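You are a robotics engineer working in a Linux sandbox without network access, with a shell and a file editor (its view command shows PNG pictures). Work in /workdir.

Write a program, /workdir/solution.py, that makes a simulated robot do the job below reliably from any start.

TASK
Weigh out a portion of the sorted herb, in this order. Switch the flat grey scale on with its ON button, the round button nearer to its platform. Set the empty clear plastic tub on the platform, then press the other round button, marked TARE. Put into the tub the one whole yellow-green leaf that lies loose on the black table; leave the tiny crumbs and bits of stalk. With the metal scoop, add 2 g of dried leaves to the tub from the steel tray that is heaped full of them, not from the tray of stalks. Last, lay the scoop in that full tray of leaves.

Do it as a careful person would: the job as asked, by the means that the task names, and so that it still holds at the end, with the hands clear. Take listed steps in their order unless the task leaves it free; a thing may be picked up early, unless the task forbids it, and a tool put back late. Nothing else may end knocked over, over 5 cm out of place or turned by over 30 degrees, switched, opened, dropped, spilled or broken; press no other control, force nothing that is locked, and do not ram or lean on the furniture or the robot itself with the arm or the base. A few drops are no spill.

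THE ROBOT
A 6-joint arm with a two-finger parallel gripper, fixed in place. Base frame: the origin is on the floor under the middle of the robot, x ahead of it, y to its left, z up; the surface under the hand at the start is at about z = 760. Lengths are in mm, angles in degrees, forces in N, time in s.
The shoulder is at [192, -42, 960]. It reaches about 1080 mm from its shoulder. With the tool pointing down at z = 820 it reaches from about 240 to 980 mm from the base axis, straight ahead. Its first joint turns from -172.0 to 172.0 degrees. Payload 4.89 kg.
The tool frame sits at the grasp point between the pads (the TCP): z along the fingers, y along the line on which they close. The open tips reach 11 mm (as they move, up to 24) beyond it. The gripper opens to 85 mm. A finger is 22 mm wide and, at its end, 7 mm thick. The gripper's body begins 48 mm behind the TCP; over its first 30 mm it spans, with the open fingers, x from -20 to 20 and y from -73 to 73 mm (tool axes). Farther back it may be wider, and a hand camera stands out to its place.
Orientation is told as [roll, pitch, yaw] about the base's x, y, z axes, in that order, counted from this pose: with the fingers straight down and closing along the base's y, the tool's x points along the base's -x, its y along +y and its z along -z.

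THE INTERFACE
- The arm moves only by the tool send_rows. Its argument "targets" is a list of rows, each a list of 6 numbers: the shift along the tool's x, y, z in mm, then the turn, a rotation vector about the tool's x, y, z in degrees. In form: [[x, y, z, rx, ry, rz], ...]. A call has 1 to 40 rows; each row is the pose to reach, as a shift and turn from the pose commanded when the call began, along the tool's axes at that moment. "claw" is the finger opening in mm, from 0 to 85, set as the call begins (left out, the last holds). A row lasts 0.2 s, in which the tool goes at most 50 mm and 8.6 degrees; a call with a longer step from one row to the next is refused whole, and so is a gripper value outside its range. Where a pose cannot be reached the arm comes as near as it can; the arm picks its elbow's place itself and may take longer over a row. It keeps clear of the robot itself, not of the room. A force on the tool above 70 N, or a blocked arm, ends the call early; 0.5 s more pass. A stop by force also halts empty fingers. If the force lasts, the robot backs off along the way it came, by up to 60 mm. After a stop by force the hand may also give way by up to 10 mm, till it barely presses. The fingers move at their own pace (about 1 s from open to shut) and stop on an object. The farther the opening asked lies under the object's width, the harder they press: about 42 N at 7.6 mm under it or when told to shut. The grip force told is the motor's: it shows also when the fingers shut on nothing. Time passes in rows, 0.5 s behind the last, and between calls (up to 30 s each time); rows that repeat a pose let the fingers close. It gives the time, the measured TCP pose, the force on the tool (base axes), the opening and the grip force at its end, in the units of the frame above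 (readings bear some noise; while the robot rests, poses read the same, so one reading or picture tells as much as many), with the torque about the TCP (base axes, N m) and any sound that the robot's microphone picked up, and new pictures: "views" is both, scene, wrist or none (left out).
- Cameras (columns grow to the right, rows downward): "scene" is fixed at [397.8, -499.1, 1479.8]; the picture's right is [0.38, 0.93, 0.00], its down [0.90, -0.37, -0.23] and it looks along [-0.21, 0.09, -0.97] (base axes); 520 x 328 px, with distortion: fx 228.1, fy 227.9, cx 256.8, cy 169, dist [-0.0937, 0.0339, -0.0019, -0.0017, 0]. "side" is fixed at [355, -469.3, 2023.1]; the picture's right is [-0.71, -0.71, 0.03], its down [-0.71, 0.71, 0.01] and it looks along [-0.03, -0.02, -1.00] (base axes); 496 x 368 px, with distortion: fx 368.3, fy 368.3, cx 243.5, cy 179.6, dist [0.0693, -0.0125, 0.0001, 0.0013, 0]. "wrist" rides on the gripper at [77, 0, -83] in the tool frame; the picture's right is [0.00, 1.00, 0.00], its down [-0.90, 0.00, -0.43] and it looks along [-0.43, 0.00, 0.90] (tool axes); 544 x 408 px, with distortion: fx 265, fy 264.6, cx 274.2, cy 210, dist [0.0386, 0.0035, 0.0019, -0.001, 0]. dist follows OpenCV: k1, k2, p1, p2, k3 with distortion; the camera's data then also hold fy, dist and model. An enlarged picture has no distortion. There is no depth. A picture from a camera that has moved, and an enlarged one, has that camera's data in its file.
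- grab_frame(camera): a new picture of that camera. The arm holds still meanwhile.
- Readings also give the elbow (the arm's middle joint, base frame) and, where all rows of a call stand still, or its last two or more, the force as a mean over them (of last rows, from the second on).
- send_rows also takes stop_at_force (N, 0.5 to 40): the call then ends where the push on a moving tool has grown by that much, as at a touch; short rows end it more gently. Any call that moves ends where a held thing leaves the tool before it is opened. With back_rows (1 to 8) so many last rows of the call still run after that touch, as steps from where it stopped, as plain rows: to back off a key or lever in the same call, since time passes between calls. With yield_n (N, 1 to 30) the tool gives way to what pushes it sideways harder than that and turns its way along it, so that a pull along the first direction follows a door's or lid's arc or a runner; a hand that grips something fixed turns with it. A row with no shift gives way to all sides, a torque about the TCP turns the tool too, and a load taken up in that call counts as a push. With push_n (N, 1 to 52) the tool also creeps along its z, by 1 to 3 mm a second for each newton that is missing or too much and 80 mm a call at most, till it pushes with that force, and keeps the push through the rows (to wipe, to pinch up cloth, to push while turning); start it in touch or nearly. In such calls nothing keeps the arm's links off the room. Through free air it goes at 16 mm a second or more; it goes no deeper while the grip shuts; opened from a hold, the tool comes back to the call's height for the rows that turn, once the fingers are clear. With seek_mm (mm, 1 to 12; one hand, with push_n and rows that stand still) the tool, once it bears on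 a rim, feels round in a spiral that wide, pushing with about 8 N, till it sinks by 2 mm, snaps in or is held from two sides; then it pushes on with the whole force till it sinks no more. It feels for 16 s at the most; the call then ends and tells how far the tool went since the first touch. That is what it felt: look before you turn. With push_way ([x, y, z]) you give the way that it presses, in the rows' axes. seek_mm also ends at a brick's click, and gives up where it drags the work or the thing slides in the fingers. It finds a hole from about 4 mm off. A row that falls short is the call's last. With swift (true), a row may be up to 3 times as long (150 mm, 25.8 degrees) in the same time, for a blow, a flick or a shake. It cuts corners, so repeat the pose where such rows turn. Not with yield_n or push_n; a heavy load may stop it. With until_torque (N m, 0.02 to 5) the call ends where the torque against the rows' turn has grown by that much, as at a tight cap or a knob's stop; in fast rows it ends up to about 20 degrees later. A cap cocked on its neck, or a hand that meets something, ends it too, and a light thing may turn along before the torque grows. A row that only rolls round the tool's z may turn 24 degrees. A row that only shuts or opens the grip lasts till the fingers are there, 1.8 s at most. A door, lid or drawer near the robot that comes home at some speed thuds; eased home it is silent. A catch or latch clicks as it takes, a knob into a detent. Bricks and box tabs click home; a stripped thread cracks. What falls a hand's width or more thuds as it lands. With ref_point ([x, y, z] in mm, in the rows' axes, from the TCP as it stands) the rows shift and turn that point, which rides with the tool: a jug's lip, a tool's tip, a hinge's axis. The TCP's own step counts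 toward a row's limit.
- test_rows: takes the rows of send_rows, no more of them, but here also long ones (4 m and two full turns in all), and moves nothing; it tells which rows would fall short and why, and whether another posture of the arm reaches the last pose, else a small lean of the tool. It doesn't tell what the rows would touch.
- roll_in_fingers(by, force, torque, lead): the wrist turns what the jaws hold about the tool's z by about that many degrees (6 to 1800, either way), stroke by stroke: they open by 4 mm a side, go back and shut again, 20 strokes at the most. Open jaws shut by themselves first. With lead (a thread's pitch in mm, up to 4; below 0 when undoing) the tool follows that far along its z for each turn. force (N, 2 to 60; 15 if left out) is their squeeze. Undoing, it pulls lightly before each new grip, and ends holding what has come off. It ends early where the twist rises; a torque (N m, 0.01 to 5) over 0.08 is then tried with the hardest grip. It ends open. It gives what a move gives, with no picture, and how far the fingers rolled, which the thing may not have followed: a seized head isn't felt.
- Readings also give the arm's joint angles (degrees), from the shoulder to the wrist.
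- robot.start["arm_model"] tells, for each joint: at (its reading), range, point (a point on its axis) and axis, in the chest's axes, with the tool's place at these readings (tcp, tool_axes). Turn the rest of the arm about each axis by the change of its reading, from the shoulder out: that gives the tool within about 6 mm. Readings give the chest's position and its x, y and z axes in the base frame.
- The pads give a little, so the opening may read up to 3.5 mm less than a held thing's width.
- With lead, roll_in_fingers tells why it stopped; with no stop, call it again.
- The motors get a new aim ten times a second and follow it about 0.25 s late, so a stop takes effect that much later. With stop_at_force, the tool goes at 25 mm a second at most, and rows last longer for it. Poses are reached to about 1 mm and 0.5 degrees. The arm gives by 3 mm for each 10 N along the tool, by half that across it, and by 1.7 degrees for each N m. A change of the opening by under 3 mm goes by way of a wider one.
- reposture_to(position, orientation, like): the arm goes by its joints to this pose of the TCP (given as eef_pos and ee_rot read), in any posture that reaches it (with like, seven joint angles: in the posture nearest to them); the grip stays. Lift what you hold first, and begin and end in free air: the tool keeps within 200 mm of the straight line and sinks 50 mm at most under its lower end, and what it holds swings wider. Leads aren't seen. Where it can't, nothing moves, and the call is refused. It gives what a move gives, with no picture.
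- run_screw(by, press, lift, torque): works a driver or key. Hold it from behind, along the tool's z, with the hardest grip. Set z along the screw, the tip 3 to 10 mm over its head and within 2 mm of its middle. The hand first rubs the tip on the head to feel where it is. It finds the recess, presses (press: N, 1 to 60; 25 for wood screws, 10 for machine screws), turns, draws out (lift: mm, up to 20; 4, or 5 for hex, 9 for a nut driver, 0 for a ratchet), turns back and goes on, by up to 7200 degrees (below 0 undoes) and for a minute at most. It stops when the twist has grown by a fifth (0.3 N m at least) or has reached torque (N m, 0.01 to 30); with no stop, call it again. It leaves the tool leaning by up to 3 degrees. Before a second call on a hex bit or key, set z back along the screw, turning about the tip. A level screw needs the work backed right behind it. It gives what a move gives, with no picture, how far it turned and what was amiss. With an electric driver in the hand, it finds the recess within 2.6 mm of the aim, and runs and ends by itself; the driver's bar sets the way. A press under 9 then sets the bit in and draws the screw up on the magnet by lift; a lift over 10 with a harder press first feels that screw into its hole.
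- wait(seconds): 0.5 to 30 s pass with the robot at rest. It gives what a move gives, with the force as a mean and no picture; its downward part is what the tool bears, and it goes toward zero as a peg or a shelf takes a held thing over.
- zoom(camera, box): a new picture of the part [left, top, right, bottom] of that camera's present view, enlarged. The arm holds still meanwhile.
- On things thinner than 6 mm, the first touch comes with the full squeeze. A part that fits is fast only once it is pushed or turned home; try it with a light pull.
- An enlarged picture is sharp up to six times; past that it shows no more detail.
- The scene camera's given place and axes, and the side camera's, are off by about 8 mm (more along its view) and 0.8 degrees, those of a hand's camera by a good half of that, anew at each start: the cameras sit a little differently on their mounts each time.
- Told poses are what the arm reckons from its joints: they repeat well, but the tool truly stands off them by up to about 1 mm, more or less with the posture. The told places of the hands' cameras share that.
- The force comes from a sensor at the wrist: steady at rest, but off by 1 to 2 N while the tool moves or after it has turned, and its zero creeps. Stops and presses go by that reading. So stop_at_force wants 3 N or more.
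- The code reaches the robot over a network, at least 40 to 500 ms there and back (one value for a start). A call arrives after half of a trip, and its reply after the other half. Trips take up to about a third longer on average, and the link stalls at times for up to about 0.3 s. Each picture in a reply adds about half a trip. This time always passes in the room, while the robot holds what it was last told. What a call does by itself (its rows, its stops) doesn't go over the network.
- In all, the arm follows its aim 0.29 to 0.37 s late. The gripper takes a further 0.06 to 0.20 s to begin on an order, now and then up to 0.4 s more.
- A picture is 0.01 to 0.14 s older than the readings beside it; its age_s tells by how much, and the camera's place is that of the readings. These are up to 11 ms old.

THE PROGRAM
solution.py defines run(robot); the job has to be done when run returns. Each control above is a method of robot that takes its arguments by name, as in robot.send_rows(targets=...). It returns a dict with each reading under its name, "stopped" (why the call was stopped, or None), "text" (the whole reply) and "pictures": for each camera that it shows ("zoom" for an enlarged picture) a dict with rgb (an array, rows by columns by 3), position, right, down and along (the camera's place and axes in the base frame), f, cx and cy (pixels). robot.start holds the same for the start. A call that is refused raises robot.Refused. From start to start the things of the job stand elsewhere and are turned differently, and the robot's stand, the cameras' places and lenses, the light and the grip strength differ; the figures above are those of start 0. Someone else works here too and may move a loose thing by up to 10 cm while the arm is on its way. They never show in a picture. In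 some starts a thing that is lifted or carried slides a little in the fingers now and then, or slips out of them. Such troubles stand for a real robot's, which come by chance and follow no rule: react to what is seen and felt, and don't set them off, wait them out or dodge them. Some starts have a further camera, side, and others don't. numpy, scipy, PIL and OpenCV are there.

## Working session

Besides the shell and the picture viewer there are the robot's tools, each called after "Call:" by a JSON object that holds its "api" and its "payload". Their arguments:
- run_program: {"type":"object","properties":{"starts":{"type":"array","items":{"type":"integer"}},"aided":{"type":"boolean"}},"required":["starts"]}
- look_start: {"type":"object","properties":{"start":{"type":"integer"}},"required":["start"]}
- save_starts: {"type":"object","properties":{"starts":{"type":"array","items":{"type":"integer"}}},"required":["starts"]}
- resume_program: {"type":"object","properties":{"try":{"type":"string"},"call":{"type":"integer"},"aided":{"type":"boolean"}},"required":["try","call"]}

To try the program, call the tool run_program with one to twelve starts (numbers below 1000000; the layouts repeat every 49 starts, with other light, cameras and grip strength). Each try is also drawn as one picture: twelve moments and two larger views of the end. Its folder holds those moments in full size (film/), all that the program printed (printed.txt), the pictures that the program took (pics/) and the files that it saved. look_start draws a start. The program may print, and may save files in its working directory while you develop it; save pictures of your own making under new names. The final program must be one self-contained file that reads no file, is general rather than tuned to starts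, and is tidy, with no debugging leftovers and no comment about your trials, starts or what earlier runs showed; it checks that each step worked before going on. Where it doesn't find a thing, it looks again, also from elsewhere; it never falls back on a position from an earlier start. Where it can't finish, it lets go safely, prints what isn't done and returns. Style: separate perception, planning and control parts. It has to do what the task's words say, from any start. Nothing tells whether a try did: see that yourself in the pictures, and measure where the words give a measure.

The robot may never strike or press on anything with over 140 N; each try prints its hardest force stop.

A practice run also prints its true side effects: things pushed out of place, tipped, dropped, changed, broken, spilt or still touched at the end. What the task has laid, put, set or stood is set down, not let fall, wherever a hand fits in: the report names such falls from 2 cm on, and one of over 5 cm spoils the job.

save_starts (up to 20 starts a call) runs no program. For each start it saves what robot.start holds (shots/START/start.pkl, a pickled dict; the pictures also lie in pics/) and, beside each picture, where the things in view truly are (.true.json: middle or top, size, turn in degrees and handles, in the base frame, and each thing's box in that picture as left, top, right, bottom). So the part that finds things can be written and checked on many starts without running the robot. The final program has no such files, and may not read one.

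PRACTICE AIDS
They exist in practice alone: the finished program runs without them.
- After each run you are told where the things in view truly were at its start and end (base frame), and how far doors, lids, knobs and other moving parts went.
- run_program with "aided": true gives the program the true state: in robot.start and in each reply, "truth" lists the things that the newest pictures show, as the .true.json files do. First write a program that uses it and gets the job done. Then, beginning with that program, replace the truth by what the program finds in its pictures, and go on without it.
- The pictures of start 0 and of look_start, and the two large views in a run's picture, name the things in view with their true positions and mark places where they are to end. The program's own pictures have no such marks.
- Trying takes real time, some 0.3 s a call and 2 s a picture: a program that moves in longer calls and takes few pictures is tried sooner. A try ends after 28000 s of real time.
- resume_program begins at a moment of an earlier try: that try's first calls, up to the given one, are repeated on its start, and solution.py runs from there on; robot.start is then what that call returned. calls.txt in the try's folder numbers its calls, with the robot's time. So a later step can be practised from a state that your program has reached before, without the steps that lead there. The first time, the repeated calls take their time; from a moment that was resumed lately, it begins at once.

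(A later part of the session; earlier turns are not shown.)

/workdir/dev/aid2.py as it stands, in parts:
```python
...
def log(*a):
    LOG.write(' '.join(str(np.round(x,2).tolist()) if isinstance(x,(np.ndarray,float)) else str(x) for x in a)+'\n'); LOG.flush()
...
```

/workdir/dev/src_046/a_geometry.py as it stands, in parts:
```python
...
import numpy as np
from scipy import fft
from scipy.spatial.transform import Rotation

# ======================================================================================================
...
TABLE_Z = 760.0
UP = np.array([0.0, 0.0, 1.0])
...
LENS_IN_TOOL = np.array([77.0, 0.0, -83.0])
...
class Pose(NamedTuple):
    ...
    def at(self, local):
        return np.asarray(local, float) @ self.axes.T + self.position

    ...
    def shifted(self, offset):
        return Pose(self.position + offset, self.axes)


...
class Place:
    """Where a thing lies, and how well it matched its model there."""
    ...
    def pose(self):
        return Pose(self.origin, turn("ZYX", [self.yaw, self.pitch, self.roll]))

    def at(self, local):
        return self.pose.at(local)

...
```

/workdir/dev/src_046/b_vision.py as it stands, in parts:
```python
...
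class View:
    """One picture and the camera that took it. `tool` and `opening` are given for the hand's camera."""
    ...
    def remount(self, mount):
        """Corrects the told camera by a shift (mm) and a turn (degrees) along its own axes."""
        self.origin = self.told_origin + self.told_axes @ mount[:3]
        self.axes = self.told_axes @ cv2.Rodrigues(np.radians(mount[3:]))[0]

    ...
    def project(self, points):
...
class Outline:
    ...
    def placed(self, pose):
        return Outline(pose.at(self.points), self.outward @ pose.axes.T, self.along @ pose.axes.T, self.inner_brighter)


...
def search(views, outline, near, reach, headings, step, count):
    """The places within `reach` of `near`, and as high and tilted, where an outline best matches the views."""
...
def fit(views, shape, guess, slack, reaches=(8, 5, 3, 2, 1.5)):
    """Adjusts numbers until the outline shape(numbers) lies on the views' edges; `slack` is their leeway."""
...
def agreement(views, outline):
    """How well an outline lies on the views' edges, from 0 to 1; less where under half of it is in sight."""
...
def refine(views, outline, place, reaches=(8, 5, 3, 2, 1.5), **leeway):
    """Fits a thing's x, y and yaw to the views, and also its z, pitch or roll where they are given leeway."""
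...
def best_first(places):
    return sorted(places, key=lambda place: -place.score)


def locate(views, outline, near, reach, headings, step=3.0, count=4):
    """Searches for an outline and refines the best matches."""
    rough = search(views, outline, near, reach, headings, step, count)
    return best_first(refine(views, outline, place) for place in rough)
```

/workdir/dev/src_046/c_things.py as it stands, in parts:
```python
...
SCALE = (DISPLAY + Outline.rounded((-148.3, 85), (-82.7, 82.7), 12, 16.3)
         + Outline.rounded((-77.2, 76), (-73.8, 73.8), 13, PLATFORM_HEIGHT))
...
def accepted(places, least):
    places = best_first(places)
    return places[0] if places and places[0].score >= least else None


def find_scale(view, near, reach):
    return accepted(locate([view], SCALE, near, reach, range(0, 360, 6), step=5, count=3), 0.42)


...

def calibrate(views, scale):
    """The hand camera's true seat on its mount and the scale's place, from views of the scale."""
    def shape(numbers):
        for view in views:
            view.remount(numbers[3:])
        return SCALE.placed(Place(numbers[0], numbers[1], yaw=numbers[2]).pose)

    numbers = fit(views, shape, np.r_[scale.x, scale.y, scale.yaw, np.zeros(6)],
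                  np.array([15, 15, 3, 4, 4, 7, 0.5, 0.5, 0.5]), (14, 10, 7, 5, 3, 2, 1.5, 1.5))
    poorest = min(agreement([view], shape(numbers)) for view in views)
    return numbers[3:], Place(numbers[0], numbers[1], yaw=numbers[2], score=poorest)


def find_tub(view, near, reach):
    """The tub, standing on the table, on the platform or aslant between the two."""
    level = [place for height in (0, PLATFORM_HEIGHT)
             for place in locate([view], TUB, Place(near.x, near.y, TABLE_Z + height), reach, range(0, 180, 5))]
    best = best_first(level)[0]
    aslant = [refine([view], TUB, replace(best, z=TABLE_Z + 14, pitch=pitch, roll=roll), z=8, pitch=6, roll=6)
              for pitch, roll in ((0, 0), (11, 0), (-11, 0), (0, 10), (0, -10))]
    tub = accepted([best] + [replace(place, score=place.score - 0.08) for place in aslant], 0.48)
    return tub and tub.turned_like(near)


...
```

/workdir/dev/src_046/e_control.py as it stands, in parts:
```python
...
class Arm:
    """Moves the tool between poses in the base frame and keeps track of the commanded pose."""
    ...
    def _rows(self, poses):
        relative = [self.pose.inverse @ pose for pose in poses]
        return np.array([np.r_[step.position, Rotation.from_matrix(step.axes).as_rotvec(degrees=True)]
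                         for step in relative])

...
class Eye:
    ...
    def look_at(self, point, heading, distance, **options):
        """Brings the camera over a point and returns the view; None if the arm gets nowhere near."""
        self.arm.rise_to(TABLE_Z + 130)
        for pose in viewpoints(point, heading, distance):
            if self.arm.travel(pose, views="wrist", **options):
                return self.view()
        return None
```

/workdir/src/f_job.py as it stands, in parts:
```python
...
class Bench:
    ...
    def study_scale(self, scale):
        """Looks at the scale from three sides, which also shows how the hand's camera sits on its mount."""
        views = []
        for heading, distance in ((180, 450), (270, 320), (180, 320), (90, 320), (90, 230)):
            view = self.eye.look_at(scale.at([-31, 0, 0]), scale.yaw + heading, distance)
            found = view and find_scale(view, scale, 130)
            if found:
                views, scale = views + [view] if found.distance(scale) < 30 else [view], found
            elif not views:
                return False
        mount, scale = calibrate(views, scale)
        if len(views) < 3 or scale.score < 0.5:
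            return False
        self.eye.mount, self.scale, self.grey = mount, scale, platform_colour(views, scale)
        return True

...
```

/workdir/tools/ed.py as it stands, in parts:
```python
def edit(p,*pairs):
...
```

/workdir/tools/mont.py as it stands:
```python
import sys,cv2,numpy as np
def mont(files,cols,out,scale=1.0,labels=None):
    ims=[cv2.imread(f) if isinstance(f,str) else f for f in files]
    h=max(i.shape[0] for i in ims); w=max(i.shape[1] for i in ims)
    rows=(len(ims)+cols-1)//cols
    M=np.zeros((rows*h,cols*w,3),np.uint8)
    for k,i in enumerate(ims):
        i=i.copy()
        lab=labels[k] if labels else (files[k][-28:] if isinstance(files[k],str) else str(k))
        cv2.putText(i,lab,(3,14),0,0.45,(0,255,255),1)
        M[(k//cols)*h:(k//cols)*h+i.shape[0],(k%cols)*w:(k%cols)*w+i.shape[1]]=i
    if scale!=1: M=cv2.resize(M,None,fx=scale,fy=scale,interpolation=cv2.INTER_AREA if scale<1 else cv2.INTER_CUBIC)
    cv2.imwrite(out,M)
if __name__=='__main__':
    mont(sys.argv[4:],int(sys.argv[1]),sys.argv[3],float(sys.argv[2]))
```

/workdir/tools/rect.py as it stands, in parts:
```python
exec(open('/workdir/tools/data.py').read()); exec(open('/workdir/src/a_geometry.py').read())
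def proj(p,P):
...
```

View /workdir/runs/047_start69/film.png

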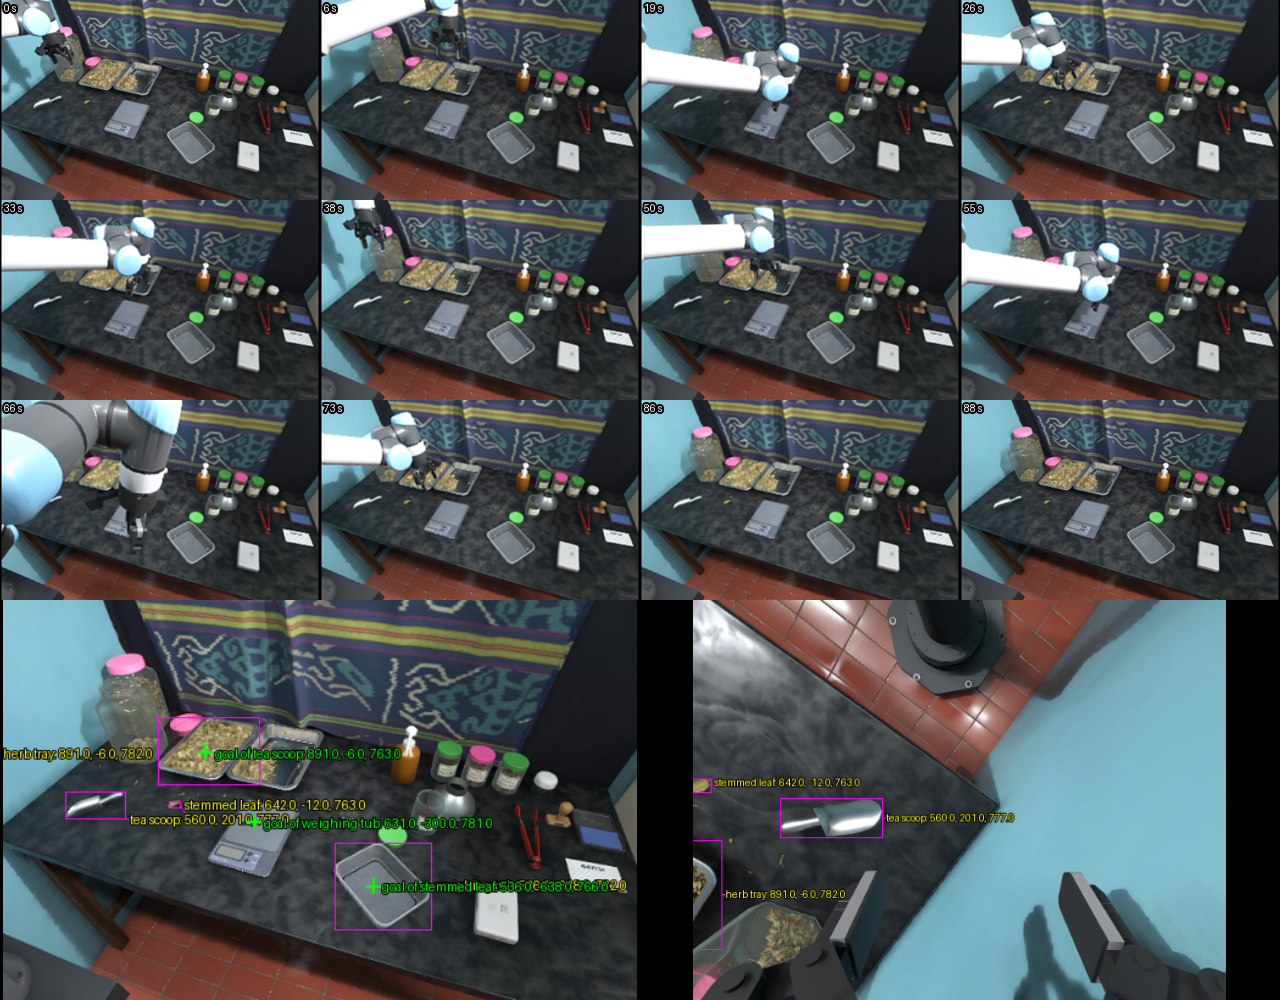

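```bash
cd /workdir && ls tools; cat > tools/t_cal.py <<'E'
import sys,json,glob,os,re,time
exec(open('/workdir/tools/load.py').read()) if False else None
exec(''.join(open(f).read() for f in sorted(glob.glob('/workdir/src/*.py'))))
from PIL import Image
def load(p):
    j=json.load(open(p[:-4]+'.json')); j['rgb']=np.array(Image.open(p).convert('RGB'))
    ax=np.column_stack([j['right'],j['down'],j['along']]); c=np.array([[0,1,0],[-.9,0,-.43],[-.43,0,.9]]).T
    R=Rotation.from_matrix(ax@np.linalg.inv(c)).as_matrix(); tool=Pose(np.array(j['position'])-R@LENS_IN_TOOL,R)
    return View(j,tool,85)
if __name__=='__main__':
    run=sys.argv[1]; ps=sorted(glob.glob(f'runs/{run}/pics/*_wrist.png'))[2:7]; views=[load(p) for p in ps]
    sc=Place(*map(float,sys.argv[2:4]),yaw=float(sys.argv[4]))
    for p,v in zip(ps,views):
        f=find_scale(v,sc,130); print(p[-14:],f, refine([v],SCALE,f,z=10) if f else None)
    print(calibrate(views,f))
E
python3 tools/t_cal.py 047_start69 631 -300 0; cat runs/047_start69/pics/004_wrist.json | head -c 700; grep -h calibrate runs/04[0-7]*/log.txt | cut -c1-120
```

```text
data.py
ed.py
fall2.pkl
herb.sh
holds.py
ikscan.py
kin.py
lcds.pkl
leaf.sh
lg.sh
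mkstate.py
mont.py
mounts.pkl
pv.py
rec.py
rect.py
summ.py
t_disp.py
t_fall.py
t_fall2.py
t_fall3.py
t_fall4.py
t_fs.py
t_hand.py
t_hand2.py
t_kin.py
t_kin2.py
t_kin3.py
t_kin4.py
t_kin5.py
t_kin6.py
t_kin7.py
t_leafroom.py
t_load.py
t_load2.py
t_loads.py
t_ortho.py
t_pours.py
t_pours2.py
t_rd.py
t_rd2.py
t_seat.py
t_strip.py
t_vis.py
tri.py
/004_wrist.png Place(x=641.5587213106292, y=-292.8756496840295, z=760.0, yaw=0.009260966007254602, pitch=0.0, roll=0.0, score=0.6849499226119201) Place(x=640.5393253619285, y=-292.69183049302575, z=754.6285729843323, yaw=-0.09375256856616944, pitch=0.0, roll=0.0, score=0.7813493461571216)
/007_wrist.png Place(x=625.866969486474, y=-289.040746009251, z=760.0, yaw=0.1462309756346429, pitch=0.0, roll=0.0, score=0.548302935955946) Place(x=623.6663350034934, y=-290.57538011569216, z=753.1072668311712, yaw=-0.05655236402409208, pitch=0.0, roll=0.0, score=0.732934062112504)
/009_wrist.png Place(x=642.3912023596558, y=-295.2881159309439, z=760.0, yaw=-0.16190503842493842, pitch=0.0, roll=0.0, score=0.5508563643996313) Place(x=640.877341266092, y=-293.5010310765361, z=752.5861911110017, yaw=-0.058748906826432475, pitch=0.0, roll=0.0, score=0.800217959780839)
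/012_wrist.png Place(x=640.1084415683848, y=-312.0527400026062, z=760.0, yaw=-0.11108141291358893, pitch=0.0, roll=0.0, score=0.5712399575802382) Place(x=638.1600524421754, y=-310.61203777811374, z=752.9298355492481, yaw=-0.1458390653482649, pitch=0.0, roll=0.0, score=0.7993516712581673)
/014_wrist.png Place(x=639.4980048335556, y=-313.7130171094242, z=760.0, yaw=0.20551675616627016, pitch=0.0, roll=0.0, score=0.486863905313933) Place(x=637.4799694887246, y=-311.1601097411933, z=752.675825275333, yaw=0.05528612154171229, pitch=0.0, roll=0.0, score=0.7754721832086711)
(array([-0.56922794, -6.146189  , -8.99298379, -0.33236393, -0.41284739,
       -0.31880414]), Place(x=np.float64(634.8184611080536), y=np.float64(-304.4761141786585), z=760.0, yaw=np.float64(0.14178433402330423), pitch=0.0, roll=0.0, score=0.28203980195621026))
{"position": [598.9, -319.6, 1211.6], "right": [0.017, 0.9999, -0.0019], "down": [0.9745, -0.0162, 0.2239], "along": [0.2238, -0.0057, -0.9746], "f": 265.0, "cx": 274.2, "cy": 210.0, "fy": 264.6, "dist": [0.0386, 0.0035, 0.0019, -0.001, 0], "model": "radial", "age_s": 0.045}19s #12 p6   calibrate = [[0.9, 1.5, 0.9, -0.1, -0.9, 1.2],P(269,-623,0 y314 p0 r0 s0.80)]
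16s #10 p5   calibrate = [[-2.0, 2.8, 9.3, 0.1, 0.5, -0.3],P(581,-251,0 y0 p0 r0 s0.75)]
16s #12 p6   calibrate = [[-5.5, 1.9, 3.8, 0.1, 0.2, 0.0],P(630,-251,0 y-0 p0 r0 s0.78)]
19s #12 p6   calibrate = [[2.7, -0.7, -2.9, -0.1, 0.2, 0.5],P(234,-587,0 y315 p0 r0 s0.82)]
16s #12 p6   calibrate = [[-0.1, 2.4, -0.3, 0.2, -0.1, -0.6],P(271,-624,0 y316 p0 r0 s0.72)]
19s #12 p6   calibrate = [[1.9, 2.7, -11.3, 0.1, 0.7, 0.1],P(306,-588,0 y315 p0 r0 s0.81)]
17s #12 p6   calibrate = [[-5.3, 0.4, 5.0, -0.3, 0.0, 0.6],P(270,-553,0 y315 p0 r0 s0.80)]
17s #12 p6   calibrate = [[0.7, 0.9, -3.7, -0.3, 0.3, -0.3],P(682,-299,0 y0 p0 r0 s0.78)]
17s #12 p6   calibrate = [[-3.6, 4.3, 4.7, 0.0, -0.4, 0.6],P(683,-250,0 y-1 p0 r0 s0.82)]
17s #12 p6   calibrate = [[-1.9, 2.6, -6.0, -0.1, -0.1, 0.2],P(269,-625,0 y315 p0 r0 s0.80)]
19s #12 p6   calibrate = [[0.3, 1.4, 0.8, -0.1, -0.7, 0.8],P(270,-622,0 y314 p0 r0 s0.82)]
17s #12 p6   calibrate = [[-0.4, 2.8, -0.1, 0.2, -0.1, -0.4],P(270,-624,0 y315 p0 r0 s0.72)]
20s #12 p6   calibrate = [[1.6, 2.2, -11.3, 0.0, 0.8, -0.0],P(306,-587,0 y315 p0 r0 s0.82)]
17s #12 p6   calibrate = [[-5.3, 0.4, 5.1, -0.3, 0.0, 0.7],P(270,-553,0 y314 p0 r0 s0.80)]
17s #12 p6   calibrate = [[0.1, 1.2, -3.9, -0.2, 0.4, -0.2],P(682,-299,0 y0 p0 r0 s0.76)]
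18s #12 p6   calibrate = [[-1.7, 2.6, -5.8, -0.1, -0.1, 0.2],P(269,-625,0 y315 p0 r0 s0.79)]
19s #12 p6   calibrate = [[0.1, 1.9, 0.9, -0.0, -0.6, 0.7],P(270,-622,0 y314 p0 r0 s0.81)]
17s #12 p6   calibrate = [[-0.3, 2.6, -0.2, 0.2, -0.2, -0.2],P(270,-625,0 y315 p0 r0 s0.72)]
20s #12 p6   calibrate = [[2.7, 2.5, -11.4, 0.1, 0.6, 0.3],P(306,-587,0 y315 p0 r0 s0.82)]
17s #12 p6   calibrate = [[-4.9, 0.3, 5.1, -0.3, -0.0, 0.5],P(270,-553,0 y315 p0 r0 s0.81)]
17s #12 p6   calibrate = [[0.4, 0.6, -3.8, -0.3, 0.4, -0.4],P(682,-299,0 y1 p0 r0 s0.78)]
18s #12 p6   calibrate = [[-2.4, 3.0, -5.9, -0.0, -0.1, 0.3],P(269,-625,0 y315 p0 r0 s0.79)]
19s #12 p6   calibrate = [[3.7, 3.9, -4.4, 0.1, 0.3, 0.5],P(305,-587,0 y315 p0 r0 s0.82)]
17s #12 p6   calibrate = [[0.1, 2.8, -0.2, 0.2, -0.1, -0.5],P(271,-624,0 y316 p0 r0 s0.72)]
17s #12 p6   calibrate = [[-3.6, -1.5, -4.6, 0.5, -0.2, 0.0],P(632,-251,0 y0 p0 r0 s0.80)]
20s #12 p6   calibrate = [[0.0, 3.8, -11.2, 0.3, 1.1, -0.0],P(306,-587,0 y315 p0 r0 s0.80)]
17s #12 p6   calibrate = [[-4.8, 0.7, 5.0, -0.2, -0.0, 0.5],P(270,-553,0 y315 p0 r0 s0.80)]
17s #12 p6   calibrate = [[-3.8, -0.9, 1.2, -0.1, 0.3, 0.1],P(305,-588,0 y314 p0 r0 s0.79)]
18s #12 p6   calibrate = [[0.0, 2.8, -0.7, 0.2, 0.1, -0.0],P(304,-659,0 y315 p0 r0 s0.75)]
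19s #12 p6   calibrate = [[2.2, -3.6, -1.2, -0.0, -0.5, 0.6],P(269,-624,0 y314 p0 r0 s0.82)]
16s #12 p6   calibrate = [[2.2, 2.3, -7.5, 0.3, 0.6, -0.0],P(583,-251,0 y-0 p0 r0 s0.82)]
18s #12 p6   calibrate = [[-2.0, 2.4, -5.9, -0.1, -0.2, 0.6],P(269,-625,0 y314 p0 r0 s0.79)]
16s #12 p6   calibrate = [[-1.4, -0.4, -2.8, 0.1, 0.2, -0.3],P(581,-300,0 y1 p0 r0 s0.75)]
18s #12 p6   calibrate = [[1.9, 1.5, 7.3, 0.3, -0.2, -0.3],P(306,-659,0 y315 p0 r0 s0.79)]
20s #12 p6   calibrate = [[4.6, 1.6, 4.8, 0.1, -0.5, -0.2],P(684,-249,0 y0 p0 r0 s0.76)]
16s #12 p6   calibrate = [[-2.2, 1.3, 8.6, -0.0, 1.0, -0.4],P(631,-301,0 y1 p0 r0 s0.74)]
21s #12 p6   calibrate = [[1.8, -0.9, -8.1, -0.2, -0.3, -0.1],P(684,-300,0 y0 p0 r0 s0.83)]
18s #12 p6   calibrate = [[-1.4, -4.3, 3.5, -0.1, 0.8, -0.7],P(306,-587,0 y316 p0 r0 s0.80)]
19s #12 p6   calibrate = [[-8.3, 2.6, 0.4, 0.3, -0.1, 0.0],P(632,-299,0 y-1 p0 r0 s0.79)]
20s #12 p6   calibrate = [[2.1, -2.7, 6.2, 0.3, 0.4, -0.6],P(582,-200,0 y0 p0 r0 s0.82)]
18s #12 p6   calibrate = [[4.0, 0.6, 0.2, 0.0, 0.1, -0.0],P(270,-695,0 y315 p0 r0 s0.72)]
16s #12 p6   calibrate = [[-0.1, 1.0, -1.2, 0.0, 0.5, 0.3],P(632,-249,0 y0 p0 r0 s0.82)]
19s #12 p6   calibrate = [[-0.6, -6.1, -9.0, -0.3, -0.4, -0.3],P(635,-304,0 y0 p0 r0 s0.28)]
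35s #22 p11   calibrate = [[-0.4, -6.1, -8.8, -0.3, -0.5, -0.1],P(635,-305,0 y-0 p0 r0 s0.28)]
55s #36 p18   calibrate = [[-0.6, -5.6, -8.7, -0.2, -0.4, -0.2],P(635,-305,0 y0 p0 r0 s0.28)]
81s #50 p25   calibrate = [[-0.1, -5.8, -9.0, -0.3, -0.6, 0.4],P(635,-305,0 y-1 p0 r0 s0.27)]
```

```bash
cd /workdir && python3 - <<'E'
import pickle,glob,numpy as np,json
for d in sorted(glob.glob('shots/*'),key=lambda s:int(s.split('/')[1])):
    s=pickle.load(open(d+'/start.pkl','rb')); T=[]
    for f in glob.glob(d+'/**/*.true.json',recursive=True):
        j=json.load(open(f)); T+=j if isinstance(j,list) else j.get('things',j)
    p=[t for t in T if t['name']=='scale platform']; c=(p[0].get('top') or p[0].get('centre')) if p else [0,0,0]
    e=s['eef_pos']; print(d[6:],np.round(e),np.round(s['ee_rot']),'scale',c,'hdg tcp %.0f scale %.0f'%(np.degrees(np.arctan2(e[1],e[0])),np.degrees(np.arctan2(c[1],c[0]))),list(s['pictures'])[1:], np.round(s['joint angles']))
E
cat runs/047_start55/pics/000_wrist.json | head -c 200
```

```text
0 [  36. -518. 1026.] [0. 0. 0.] scale [269.0, -623.0, 781.0] hdg tcp -86 scale -67 ['wrist', 'side'] [-108.    4.    0.  104.  107.   90. -108.]
1 [ 373. -504. 1042.] [0. 0. 0.] scale [581.0, -300.0, 781.0] hdg tcp -54 scale -27 ['wrist', 'side'] [-71.  13.   0.  90. 103.  90. -71.]
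2 [ 340. -533. 1056.] [0. 0. 0.] scale [305.0, -658.0, 781.0] hdg tcp -57 scale -65 ['wrist', 'side'] [-75.  14.   0.  87. 101.  90. -75.]
3 [ 501. -332. 1072.] [0. 0. 0.] scale [305.0, -588.0, 781.0] hdg tcp -34 scale -63 ['wrist', 'side'] [-51.   7.   0.  93. 100.  90. -51.]
4 [ 328. -542. 1042.] [0. 0. 0.] scale [681.0, -250.0, 781.0] hdg tcp -59 scale -20 ['wrist', 'side'] [-76.  15.   0.  88. 103.  90. -76.]
5 [ 543. -179. 1118.] [0. 0. 0.] scale [581.0, -250.0, 781.0] hdg tcp -18 scale -23 ['wrist', 'side'] [-35.   1.   0.  93.  94.  90. -35.]
6 [ 509. -218. 1019.] [-0.  0.  0.] scale [270.0, -694.0, 781.0] hdg tcp -23 scale -69 ['wrist', 'side'] [-41.   1.   0. 107. 109.  90. -42.]
7 [ 395. -381. 1058.] [0. 0. 0.] scale [681.0, -250.0, 781.0] hdg tcp -44 scale -20 ['wrist', 'side'] [-64.   1.   0. 102. 102.  90. -64.]
8 [ 361. -517. 1057.] [-0.  0.  0.] scale [631.0, -300.0, 781.0] hdg tcp -55 scale -25 ['wrist', 'side'] [-73.  13.   0.  88. 101.  90. -73.]
9 [ 125. -423. 1034.] [-0.  0.  0.] scale [270.0, -623.0, 781.0] hdg tcp -74 scale -67 ['wrist', 'side'] [-100.  -10.    0.  115.  105.   90. -100.]
10 [ 579. -157. 1095.] [0. 0. 0.] scale [681.0, -300.0, 781.0] hdg tcp -15 scale -24 ['wrist', 'side'] [-31.   5.   0.  92.  97.  90. -31.]
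11 [ 511. -266. 1073.] [0. 0. 0.] scale [305.0, -588.0, 781.0] hdg tcp -27 scale -63 ['wrist', 'side'] [-45.   3.   0.  97. 100.  90. -45.]
12 [ 522.  202. 1121.] [0. 0. 0.] scale [581.0, -250.0, 781.0] hdg tcp 21 scale -23 ['wrist', 'side'] [ 8. -1.  0. 94. 93. 90.  8.]
13 [ 462. -300. 1100.] [0. 0. 0.] scale [631.0, -300.0, 781.0] hdg tcp -33 scale -25 ['wrist', 'side'] [-52.  -1.   0.  97.  96.  90. -52.]
14 [ 435. -178. 1068.] [0. 0. 0.] scale [305.0, -588.0, 781.0] hdg tcp -22 scale -63 ['wrist', 'side'] [-44. -13.   0. 112.  99.  90. -44.]
15 [ 467. -164. 1096.] [-0.  0.  0.] scale [631.0, -250.0, 781.0] hdg tcp -19 scale -22 ['wrist', 'side'] [-40. -10.   0. 106.  96.  90. -40.]
16 [ 548.   70. 1096.] [-0. -0.  0.] scale [581.0, -200.0, 781.0] hdg tcp 7 scale -19 ['wrist', 'side'] [-8. -2.  0. 99. 97. 90. -8.]
17 [   5. -555. 1023.] [0. 0. 0.] scale [270.0, -694.0, 781.0] hdg tcp -89 scale -69 ['wrist', 'side'] [-110.    9.    0.   98.  107.   90. -110.]
18 [ -89. -771. 1058.] [0. 0. 0.] scale [234.0, -588.0, 781.0] hdg tcp -97 scale -68 ['wrist', 'side'] [-111.   42.    0.   45.   87.   90. -111.]
19 [ 271. -479. 1120.] [0. 0. 0.] scale [631.0, -250.0, 781.0] hdg tcp -60 scale -22 ['wrist', 'side'] [-81.   2.   0.  91.  93.  90. -81.]
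20 [ 510.   44. 1090.] [ 0. -0. -0.] scale [631.0, -300.0, 781.0] hdg tcp 5 scale -25 ['wrist', 'side'] [-12.  -8.   0. 105.  97.  90. -12.]
21 [-169. -757. 1082.] [0. 0. 0.] scale [270.0, -623.0, 781.0] hdg tcp -103 scale -67 ['wrist', 'side'] [-117.   43.    0.   39.   82.   90. -117.]
22 [ 494. -273. 1071.] [0. 0. 0.] scale [631.0, -250.0, 781.0] hdg tcp -29 scale -22 ['wrist', 'side'] [-47.   1.   0.  99. 101.  90. -47.]
23 [ 246. -420. 1022.] [0. 0. 0.] scale [631.0, -250.0, 781.0] hdg tcp -60 scale -22 ['wrist', 'side'] [-83.  -5.   0. 112. 108.  90. -83.]
24 [ 516.  185. 1122.] [0. 0. 0.] scale [631.0, -250.0, 781.0] hdg tcp 20 scale -22 ['wrist', 'side'] [ 6. -2.  0. 95. 93. 90.  6.]
25 [ 583.   91. 1087.] [ 0.  0. -0.] scale [581.0, -250.0, 781.0] hdg tcp 9 scale -23 ['wrist', 'side'] [-5.  3.  0. 95. 98. 90. -5.]
26 [ 452. -256. 1085.] [0. 0. 0.] scale [305.0, -588.0, 781.0] hdg tcp -30 scale -63 ['wrist', 'side'] [-50.  -5.   0. 104.  98.  90. -50.]
27 [ 555. -185. 1060.] [0. 0. 0.] scale [631.0, -250.0, 781.0] hdg tcp -18 scale -22 ['wrist', 'side'] [-35.   4.   0.  98. 102.  90. -35.]
28 [  45. -579. 1019.] [0. 0. 0.] scale [305.0, -658.0, 781.0] hdg tcp -86 scale -65 ['wrist', 'side'] [-105.   12.    0.   95.  107.   90. -105.]
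29 [ 189. -549. 1069.] [0. 0. 0.] scale [269.0, -552.0, 781.0] hdg tcp -71 scale -64 ['wrist', 'side'] [-90.   8.   0.  92. 100.  90. -90.]
30 [-137. -763. 1018.] [0. 0. 0.] scale [305.0, -658.0, 781.0] hdg tcp -100 scale -65 ['wrist', 'side'] [-114.   42.    0.   50.   92.   90. -114.]
31 [ 239. -572. 1049.] [0. 0. 0.] scale [305.0, -658.0, 781.0] hdg tcp -67 scale -65 ['wrist', 'side'] [-86.  14.   0.  88. 102.  90. -86.]
32 [ 456. -451. 1067.] [-0.  0.  0.] scale [581.0, -250.0, 781.0] hdg tcp -45 scale -23 ['wrist', 'side'] [-62.  13.   0.  86. 100.  90. -62.]
33 [-193. -752.  996.] [-0.  0.  0.] scale [270.0, -623.0, 781.0] hdg tcp -104 scale -67 ['wrist', 'side'] [-118.   43.    0.   52.   95.   90. -118.]
34 [ 453. -345. 1120.] [0. 0. 0.] scale [340.0, -623.0, 781.0] hdg tcp -37 scale -61 ['wrist', 'side'] [-56.   2.   0.  91.  93.  90. -56.]
35 [ 636.  -54. 1015.] [0. 0. 0.] scale [681.0, -300.0, 781.0] hdg tcp -5 scale -24 ['wrist', 'side'] [-19.  12.   0.  95. 108.  90. -19.]
{"position": [-273.7, -750.2, 1074.3], "right": [0.0011, 1.0, -0.0014], "down": [0.9032, -0.0004, 0.4293], "along": [0.4293, -0.0018, -0.9032], "f": 265.0, "cx": 274.2, "cy": 210.0, "fy": 264.6, "dist
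```

View /workdir/runs/047_start55/film.png

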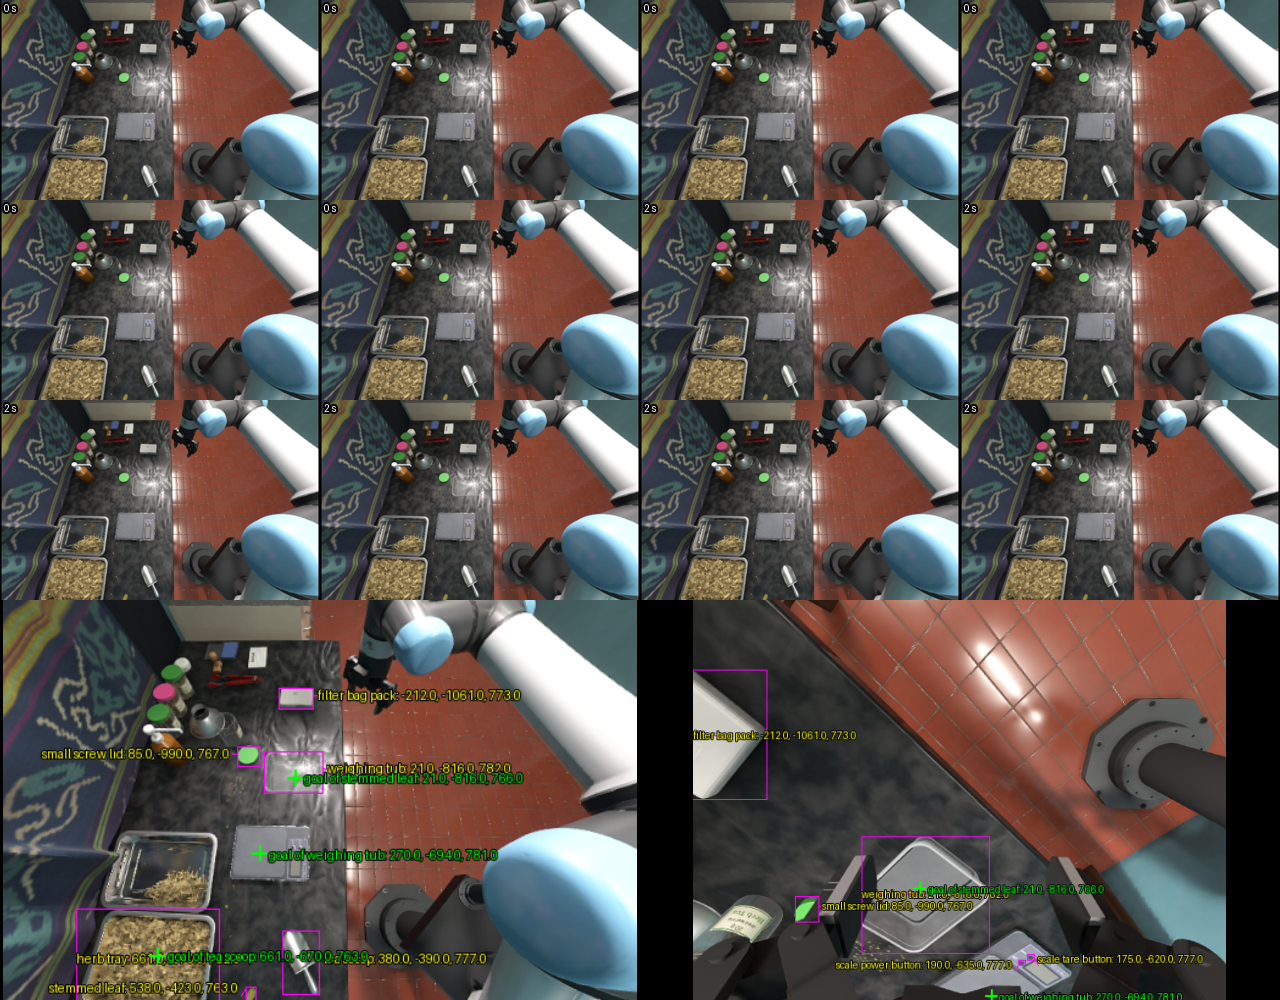

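```bash
cd /workdir && python3 - <<'E'
exec(open('/workdir/tools/ed.py').read())
edit('b_vision.py',
('''def locate(views, outline, near, reach, headings, step=3.0, count=4):''','''def locate(views, outline, near, reach, headings, step=3.0, count=4, **leeway):'''),
('''    return best_first(refine(views, outline, place) for place in rough)''','''    return best_first(refine(views, outline, place, **leeway) for place in rough)'''))
edit('c_things.py',
('''def find_scale(view, near, reach):
    return accepted(locate([view], SCALE, near, reach, range(0, 360, 6), step=5, count=3), 0.42)''',
'''def find_scale(view, near, reach, **leeway):
    return accepted(locate([view], SCALE, near, reach, range(0, 360, 6), step=5, count=3, **leeway), 0.42)'''),
(('def calibrate(views, scale):','def find_tub('),'''def calibrate(views, sightings):
    """The hand camera's true seat on its mount and the scale's place, from where each view shows the scale."""
    def shape(numbers):
        for view in views:
            view.remount(numbers[3:])
        return SCALE.placed(Place(numbers[0], numbers[1], yaw=numbers[2]).pose)

    def misses(numbers):
        points = shape(numbers).points[::40]
        return np.concatenate([(view.project(points) - seen).ravel() for view, seen in zip(views, pixels)]
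                              + [3 * (numbers - guess) / slack])

    pixels = [view.project(seen.at(SCALE.points[::40])) for view, seen in zip(views, sightings)]
    guess = np.r_[sightings[0].x, sightings[0].y, sightings[0].yaw, np.zeros(6)]
    slack = np.array([15, 15, 3, 4, 4, 7, 0.5, 0.5, 0.5])
    numbers = fit(views, shape, least_squares(misses, guess, loss="soft_l1").x, slack, (5, 3, 2, 1.5, 1.5))
    poorest = min(agreement([view], shape(numbers)) for view in views)
    return numbers[3:], Place(numbers[0], numbers[1], yaw=numbers[2], score=poorest)


'''))
edit('a_geometry.py',('from scipy import fft\n','from scipy import fft\nfrom scipy.optimize import least_squares\n'))
edit('f_job.py',
(('        views = []\n        for heading, distance in ((180, 450)','        self.eye.mount, self.scale, self.grey'),
'''        views, sightings = [], []
        for heading, distance in ((180, 450), (270, 320), (180, 320), (90, 320), (90, 230)):
            view = self.eye.look_at(np.r_[scale.at([-31, 0, 0])[:2], TABLE_Z], scale.yaw + heading, distance)
            found = view and find_scale(view, scale, 130, z=10)
            if found and found.distance(scale) > 40:
                views, sightings = [], []
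            if found:
                views, sightings, scale = views + [view], sightings + [found], found
            elif not views:
                return False
        mount, scale = calibrate(views, sightings)
        if len(views) < 3 or scale.score < 0.5:
            return False
'''))
E
cat > tools/t_cal2.py <<'E'
__name__='x'
exec(open('/workdir/tools/t_cal.py').read())
for run in sys.argv[1:]:
    L=open(f'{run}/log.txt').read(); m=re.search(r'calibrate = \[(\[.*?\]),P\((-?\d+),(-?\d+),0 y(-?\d+).*',L)
    if not m: continue
    ps=sorted(glob.glob(f'{run}/pics/*_wrist.png'))[1:8]
    n=int(re.search(r' p(\d+)   calibrate',L)[1]); ps=sorted(glob.glob(f'{run}/pics/*_wrist.png'))[n-4:n+1]
    views=[load(p) for p in ps]; sc=Place(float(m[2])+8,float(m[3])-8,yaw=float(m[4])); S=[];V=[]; t=time.time()
    for v in views:
        f=find_scale(v,sc,130,z=10)
        if f: sc=f; S.append(f); V.append(v)
    mt,s=calibrate(V,S); print(run[5:],len(V),np.round([f.score for f in S],2),mt.round(1),f'{s.x:.1f} {s.y:.1f} {s.yaw:.1f} {s.score:.2f} | was',m[0][12:],f'{time.time()-t:.1f}s')
E
python3 tools/t_cal2.py runs/047_* runs/046_start{26,22,29}
cat > dev/x10.py <<'E'
def run(robot):
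    a=Arm(robot); print(a.pose.position, robot.start['joint angles'])
    for d in ([0,0,5],[0,0,20],[0,0,45],[0,0,130],[40,0,0],[0,40,0],[40,40,0],[40,40,20],[100,50,30],[200,100,60],[0,0,-30],[400,100,130]):
        t=robot.test_rows(targets=a._rows([a.pose.shifted(np.array(d))]).tolist())['text']; print(d,t[:260].replace('\n',' '))
    r=robot.send_rows(targets=a._rows([a.pose.shifted(UP*k) for k in (40,80,120)]).tolist()); print(r['text'][:900])
    for k in ('scene','side'):
        if k in robot.start['pictures']: print(k,robot.start['pictures'][k]['position'])
E
./build.sh x10
```

```text
047_start50 5 [0.82 0.76 0.81 0.84 0.82] [-1.4 -0.4 -2.8  0.1  0.2 -0.3] 581.1 -299.7 0.7 0.75 | was [[-1.4, -0.4, -2.8, 0.1, 0.2, -0.3],P(581,-300,0 y1 p0 r0 s0.75)] 0.5s
047_start51 5 [0.84 0.82 0.84 0.84 0.78] [ 1.9  1.5  7.3  0.3 -0.2 -0.3] 306.3 -658.7 315.0 0.79 | was [[1.9, 1.5, 7.3, 0.3, -0.2, -0.3],P(306,-659,0 y315 p0 r0 s0.79)] 0.5s
047_start53 5 [0.76 0.78 0.79 0.79 0.73] [ 4.7  1.6  4.8  0.1 -0.5 -0.2] 683.5 -249.3 0.5 0.76 | was [[4.6, 1.6, 4.8, 0.1, -0.5, -0.2],P(684,-249,0 y0 p0 r0 s0.76)] 0.5s
047_start57 5 [0.76 0.79 0.78 0.78 0.78] [-2.3  1.3  8.6 -0.   1.  -0.5] 631.3 -301.3 0.9 0.74 | was [[-2.2, 1.3, 8.6, -0.0, 1.0, -0.4],P(631,-301,0 y1 p0 r0 s0.74)] 0.5s
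047_start59 5 [0.86 0.84 0.84 0.85 0.81] [ 1.8 -1.  -8.1 -0.2 -0.3 -0.1] 683.8 -299.6 0.3 0.83 | was [[1.8, -0.9, -8.1, -0.2, -0.3, -0.1],P(684,-300,0 y0 p0 r0 s0.83)] 0.5s
047_start60 5 [0.86 0.84 0.86 0.84 0.83] [-1.4 -4.3  3.5 -0.1  0.8 -0.7] 305.6 -587.1 315.8 0.79 | was [[-1.4, -4.3, 3.5, -0.1, 0.8, -0.7],P(306,-587,0 y316 p0 r0 s0.80)] 0.5s
047_start62 5 [0.84 0.79 0.86 0.85 0.83] [-8.3  2.6  0.4  0.3 -0.1  0.1] 632.4 -299.1 -0.5 0.79 | was [[-8.3, 2.6, 0.4, 0.3, -0.1, 0.0],P(632,-299,0 y-1 p0 r0 s0.79)] 0.5s
047_start65 5 [0.84 0.84 0.85 0.84 0.82] [ 2.1 -2.7  6.2  0.3  0.4 -0.6] 581.9 -200.2 0.2 0.82 | was [[2.1, -2.7, 6.2, 0.3, 0.4, -0.6],P(582,-200,0 y0 p0 r0 s0.82)] 0.5s
047_start66 5 [0.74 0.77 0.78 0.79 0.77] [ 4.   0.6  0.2  0.   0.1 -0. ] 269.6 -694.7 314.9 0.72 | was [[4.0, 0.6, 0.2, 0.0, 0.1, -0.0],P(270,-695,0 y315 p0 r0 s0.72)] 0.5s
047_start68 5 [0.83 0.83 0.84 0.85 0.82] [-0.1  1.  -1.2  0.   0.5  0.2] 632.1 -249.4 0.1 0.82 | was [[-0.1, 1.0, -1.2, 0.0, 0.5, 0.3],P(632,-249,0 y0 p0 r0 s0.82)] 0.5s
047_start69 5 [0.78 0.73 0.8  0.8  0.78] [ -4.1 -10.2  -9.8  -0.4  -0.5  -0.3] 630.9 -300.6 0.1 0.74 | was [[-0.6, -6.1, -9.0, -0.3, -0.4, -0.3],P(635,-304,0 y0 p0 r0 s0.28)] 0.5s
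046_start26 5 [0.83 0.85 0.84 0.85 0.83] [  3.3   4.  -11.3   0.3   0.7  -0.5] 306.1 -587.1 315.7 0.66 | was [[0.0, 3.8, -11.2, 0.3, 1.1, -0.0],P(306,-587,0 y315 p0 r0 s0.80)] 0.5s
046_start22 5 [0.84 0.79 0.84 0.85 0.81] [-3.6 -1.5 -4.6  0.5 -0.2  0. ] 632.2 -250.8 0.4 0.80 | was [[-3.6, -1.5, -4.6, 0.5, -0.2, 0.0],P(632,-251,0 y0 p0 r0 s0.80)] 0.5s
046_start29 5 [0.86 0.83 0.85 0.85 0.81] [-4.8  0.7  5.  -0.2 -0.   0.6] 270.0 -552.7 314.6 0.80 | was [[-4.8, 0.7, 5.0, -0.2, -0.0, 0.5],P(270,-553,0 y315 p0 r0 s0.80)] 0.5s
1898 solution.py
```

Call:
{"api": "run_program", "payload": {"starts": [55], "aided": true}}

```text
start 55: the program ran to its end; ended at 4 s after 13 calls; force stops 0; side effects: none; picture: runs/048_start55/film.png
truly, at the start (base frame, mm): scale power button middle [190.0, -635.0, 777.0], slid to -0.0 (shut 0.0, open 2.0); weighing tub middle [21.0, -816.0, 782.0], turned -133.0 degrees; scale platform top [270.0, -694.0, 781.0], turned -135.0 degrees; scale tare button middle [175.0, -620.0, 777.0], slid to -0.0 (shut 0.0, open 2.0); stemmed leaf middle [538.0, -423.0, 763.0], turned 20.0 degrees; tea scoop middle [380.0, -390.0, 777.0], turned 73.0 degrees; herb tray middle [661.0, -670.0, 782.0], turned -135.0 degrees; herb tray top [661.0, -670.0, 763.0], turned -135.0 degrees; filter bag pack middle [-212.0, -1061.0, 773.0]; small screw lid middle [85.0, -990.0, 767.0], turned -135.0 degrees
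truly, at the end (base frame, mm): scale power button middle [190.0, -635.0, 777.0], slid to -0.0 (shut 0.0, open 2.0); weighing tub middle [21.0, -816.0, 782.0], turned -133.0 degrees; scale platform top [270.0, -694.0, 781.0], turned -135.0 degrees; scale tare button middle [175.0, -620.0, 777.0], slid to -0.0 (shut 0.0, open 2.0); stemmed leaf middle [538.0, -423.0, 763.0], turned 20.0 degrees; tea scoop middle [380.0, -390.0, 777.0], turned 73.0 degrees; herb tray middle [661.0, -670.0, 782.0], turned -135.0 degrees; herb tray top [661.0, -670.0, 763.0], turned -135.0 degrees; filter bag pack middle [-212.0, -1061.0, 773.0]; small screw lid middle [85.0, -990.0, 767.0], turned -135.0 degrees
truly, parts that move: scale power button slides from 0 (shut) to 2 (open) mm: -0 at the start, -0 to -0 on the way, -0 at the end; scale tare button slides from 0 (shut) to 2 (open) mm: -0 at the start, -0 to -0 on the way, -0 at the end
 reaches the last pose from here; it does with the tool turned by [0.0, 15.0, 0.0] degrees about the base axes)
[0, 0, 45] would fall short: row 1 (row 1: the arm would meet the robot's body; short by 37.0 mm and 0.0 degrees; no clear posture reaches the last pose from here; it does with the tool turned by [0.0, 15.0, 0.0] degrees about the base axes)
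[0, 0, 130] would fall short: row 1 (row 1: the arm would meet the robot's body; short by 122.0 mm and 0.0 degrees; another posture of the arm reaches the last pose)
[40, 0, 0] every row is in reach
[0, 40, 0] would fall short: row 1 (row 1: the arm would meet the robot's body; short by 40.0 mm and 0.0 degrees; no clear posture reaches the last pose from here; it does with the tool turned by [11.0, 11.0, 0.0] degrees about the base axes)
[40, 40, 0] would fall short: row 1 (row 1: the arm would meet the robot's body; short by 57.0 mm and 0.0 degrees; no clear posture reaches the last pose from here; it does with the tool turned by [0.0, 15.0, 0.0] degrees about the base axes)
[40, 40, 20] would fall short: row 1 (row 1: the arm would meet the robot's body; short by 60.0 mm and 0.0 degrees; no clear posture reaches the last pose from here; it does with the tool turned by [0.0, 15.0, 0.0] degrees about the base axes)
[100, 50, 30] would fall short: row 1 (row 1: the arm would meet the robot's body; short by 115.0 mm and 0.0 degrees; no clear posture reaches the last pose from here; it does with the tool turned by [0.0, 15.0, 0.0] degrees about the base axes)
[200, 100, 60] would fall short: row 1 (row 1: the arm would meet the robot's body; short by 230.0 mm and 0.0 degrees; another posture of the arm reaches the last pose)
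[0, 0, -30] every row is in reach
[400, 100, 130] would fall short: row 1 (row 1: the arm would meet the robot's body; short by 429.0 mm and 0.0 degrees; another posture of the arm reaches the last pose)
time_s: 3.9
eef_pos: [-197.8, -750.1, 1002.2]
ee_rot: [0.0, 0.0, 0.0]
wrist_force: [-0.1, 0.4, 0.3]
moment: [-0.05, -0.03, -0.01]
width: 85.3
gripper_force: 0.0
joint angles: [-118.7, 43.2, 0.0, 50.6, 93.8, 90.0, -118.7]
elbow: [-73.0, -257.9, 1269.9]
out of reach, approached as far as the arm can: row 1 (row 1: the arm would meet the robot's body; short by 32.0 mm and 0.0 degrees)
joints allow a turn about the tool's z of: [290.0, -50.0]
chest position: [0.1, 0.1, 960.0]
chest axes: [[1.0, 0.0, 0.0], [0.0, 1.0, 0.0], [0.0, 0.0, 1.0]]
scene [ 217.6 -502.6 1480.1]
side [ 464.2 -628.4 1884.4]
```

```bash
cd /workdir && sed -n '/#120 p56/,$p' runs/047_start65/log.txt | grep -v "no:" | cut -c1-130 | head -24; ls runs/047_start65/pics/*_wrist.png | sed -n '33,62p' | xargs -n1 basename | tr '\n' ' '
```

```text
246s #120 p56   find_leaf = None
248s #121 > seek leaf
253s #123 p57   find_leaf = None
256s #125 p58   find_leaf = None
259s #127 p59   find_leaf = None
264s #129 p60   find_leaf = None
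267s #131 p61   find_leaf = P(596,-100,0 y-50 p-0 r-0 s0.84)
271s #133 p62   find_leaf = None
274s #135 p63   find_leaf = None
280s #139 p64   find_leaf = None
286s #141 p65   find_leaf = P(596,-102,0 y-49 p-0 r-0 s0.94)
289s #143 p66   find_leaf = None
292s #145 p67   find_leaf = None
296s #147 p68   find_leaf = None
300s #149 p69   find_leaf = None
303s #151 p70   find_leaf = P(597,-101,0 y-52 p-0 r-0 s0.88)
307s #153 p71   find_leaf = None
310s #155 p72   find_leaf = None
315s #158 p73   find_leaf = None
320s #160 p74   find_leaf = P(596,-102,0 y-49 p-0 r-0 s0.93)
323s #162 p75   find_leaf = None
327s #164 p76   find_leaf = None
331s #166 p77   find_leaf = None
336s #168 p78   find_leaf = None
095_wrist.png 096_wrist.png 098_wrist.png 101_wrist.png 105_wrist.png 106_wrist.png 107_wrist.png 118_wrist.png 120_wrist.png 124_wrist.png 128_wrist.png 129_wrist.png 130_wrist.png 138_wrist.png 140_wrist.png 144_wrist.png 147_wrist.png 149_wrist.png 150_wrist.png 153_wrist.png 156_wrist.png 158_wrist.png 160_wrist.png 162_wrist.png 165_wrist.png 167_wrist.png 171_wrist.png 173_wrist.png 176_wrist.png 178_wrist.png 
```

```bash
cd /workdir && P=runs/047_start65/pics; python3 tools/mont.py 3 1 view/a.png $P/084_wrist.png $P/128_wrist.png $P/130_wrist.png $P/144_wrist.png $P/149_wrist.png $P/150_wrist.png $P/153_wrist.png $P/156_wrist.png $P/162_wrist.png 2>&1 | tail -1; ls $P/08*
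```

```text
AttributeError: 'NoneType' object has no attribute 'shape'
runs/047_start65/pics/081_wrist.json
runs/047_start65/pics/081_wrist.png
runs/047_start65/pics/085_wrist.json
runs/047_start65/pics/085_wrist.png
runs/047_start65/pics/086_wrist.json
runs/047_start65/pics/086_wrist.png
runs/047_start65/pics/088_wrist.json
runs/047_start65/pics/088_wrist.png
```

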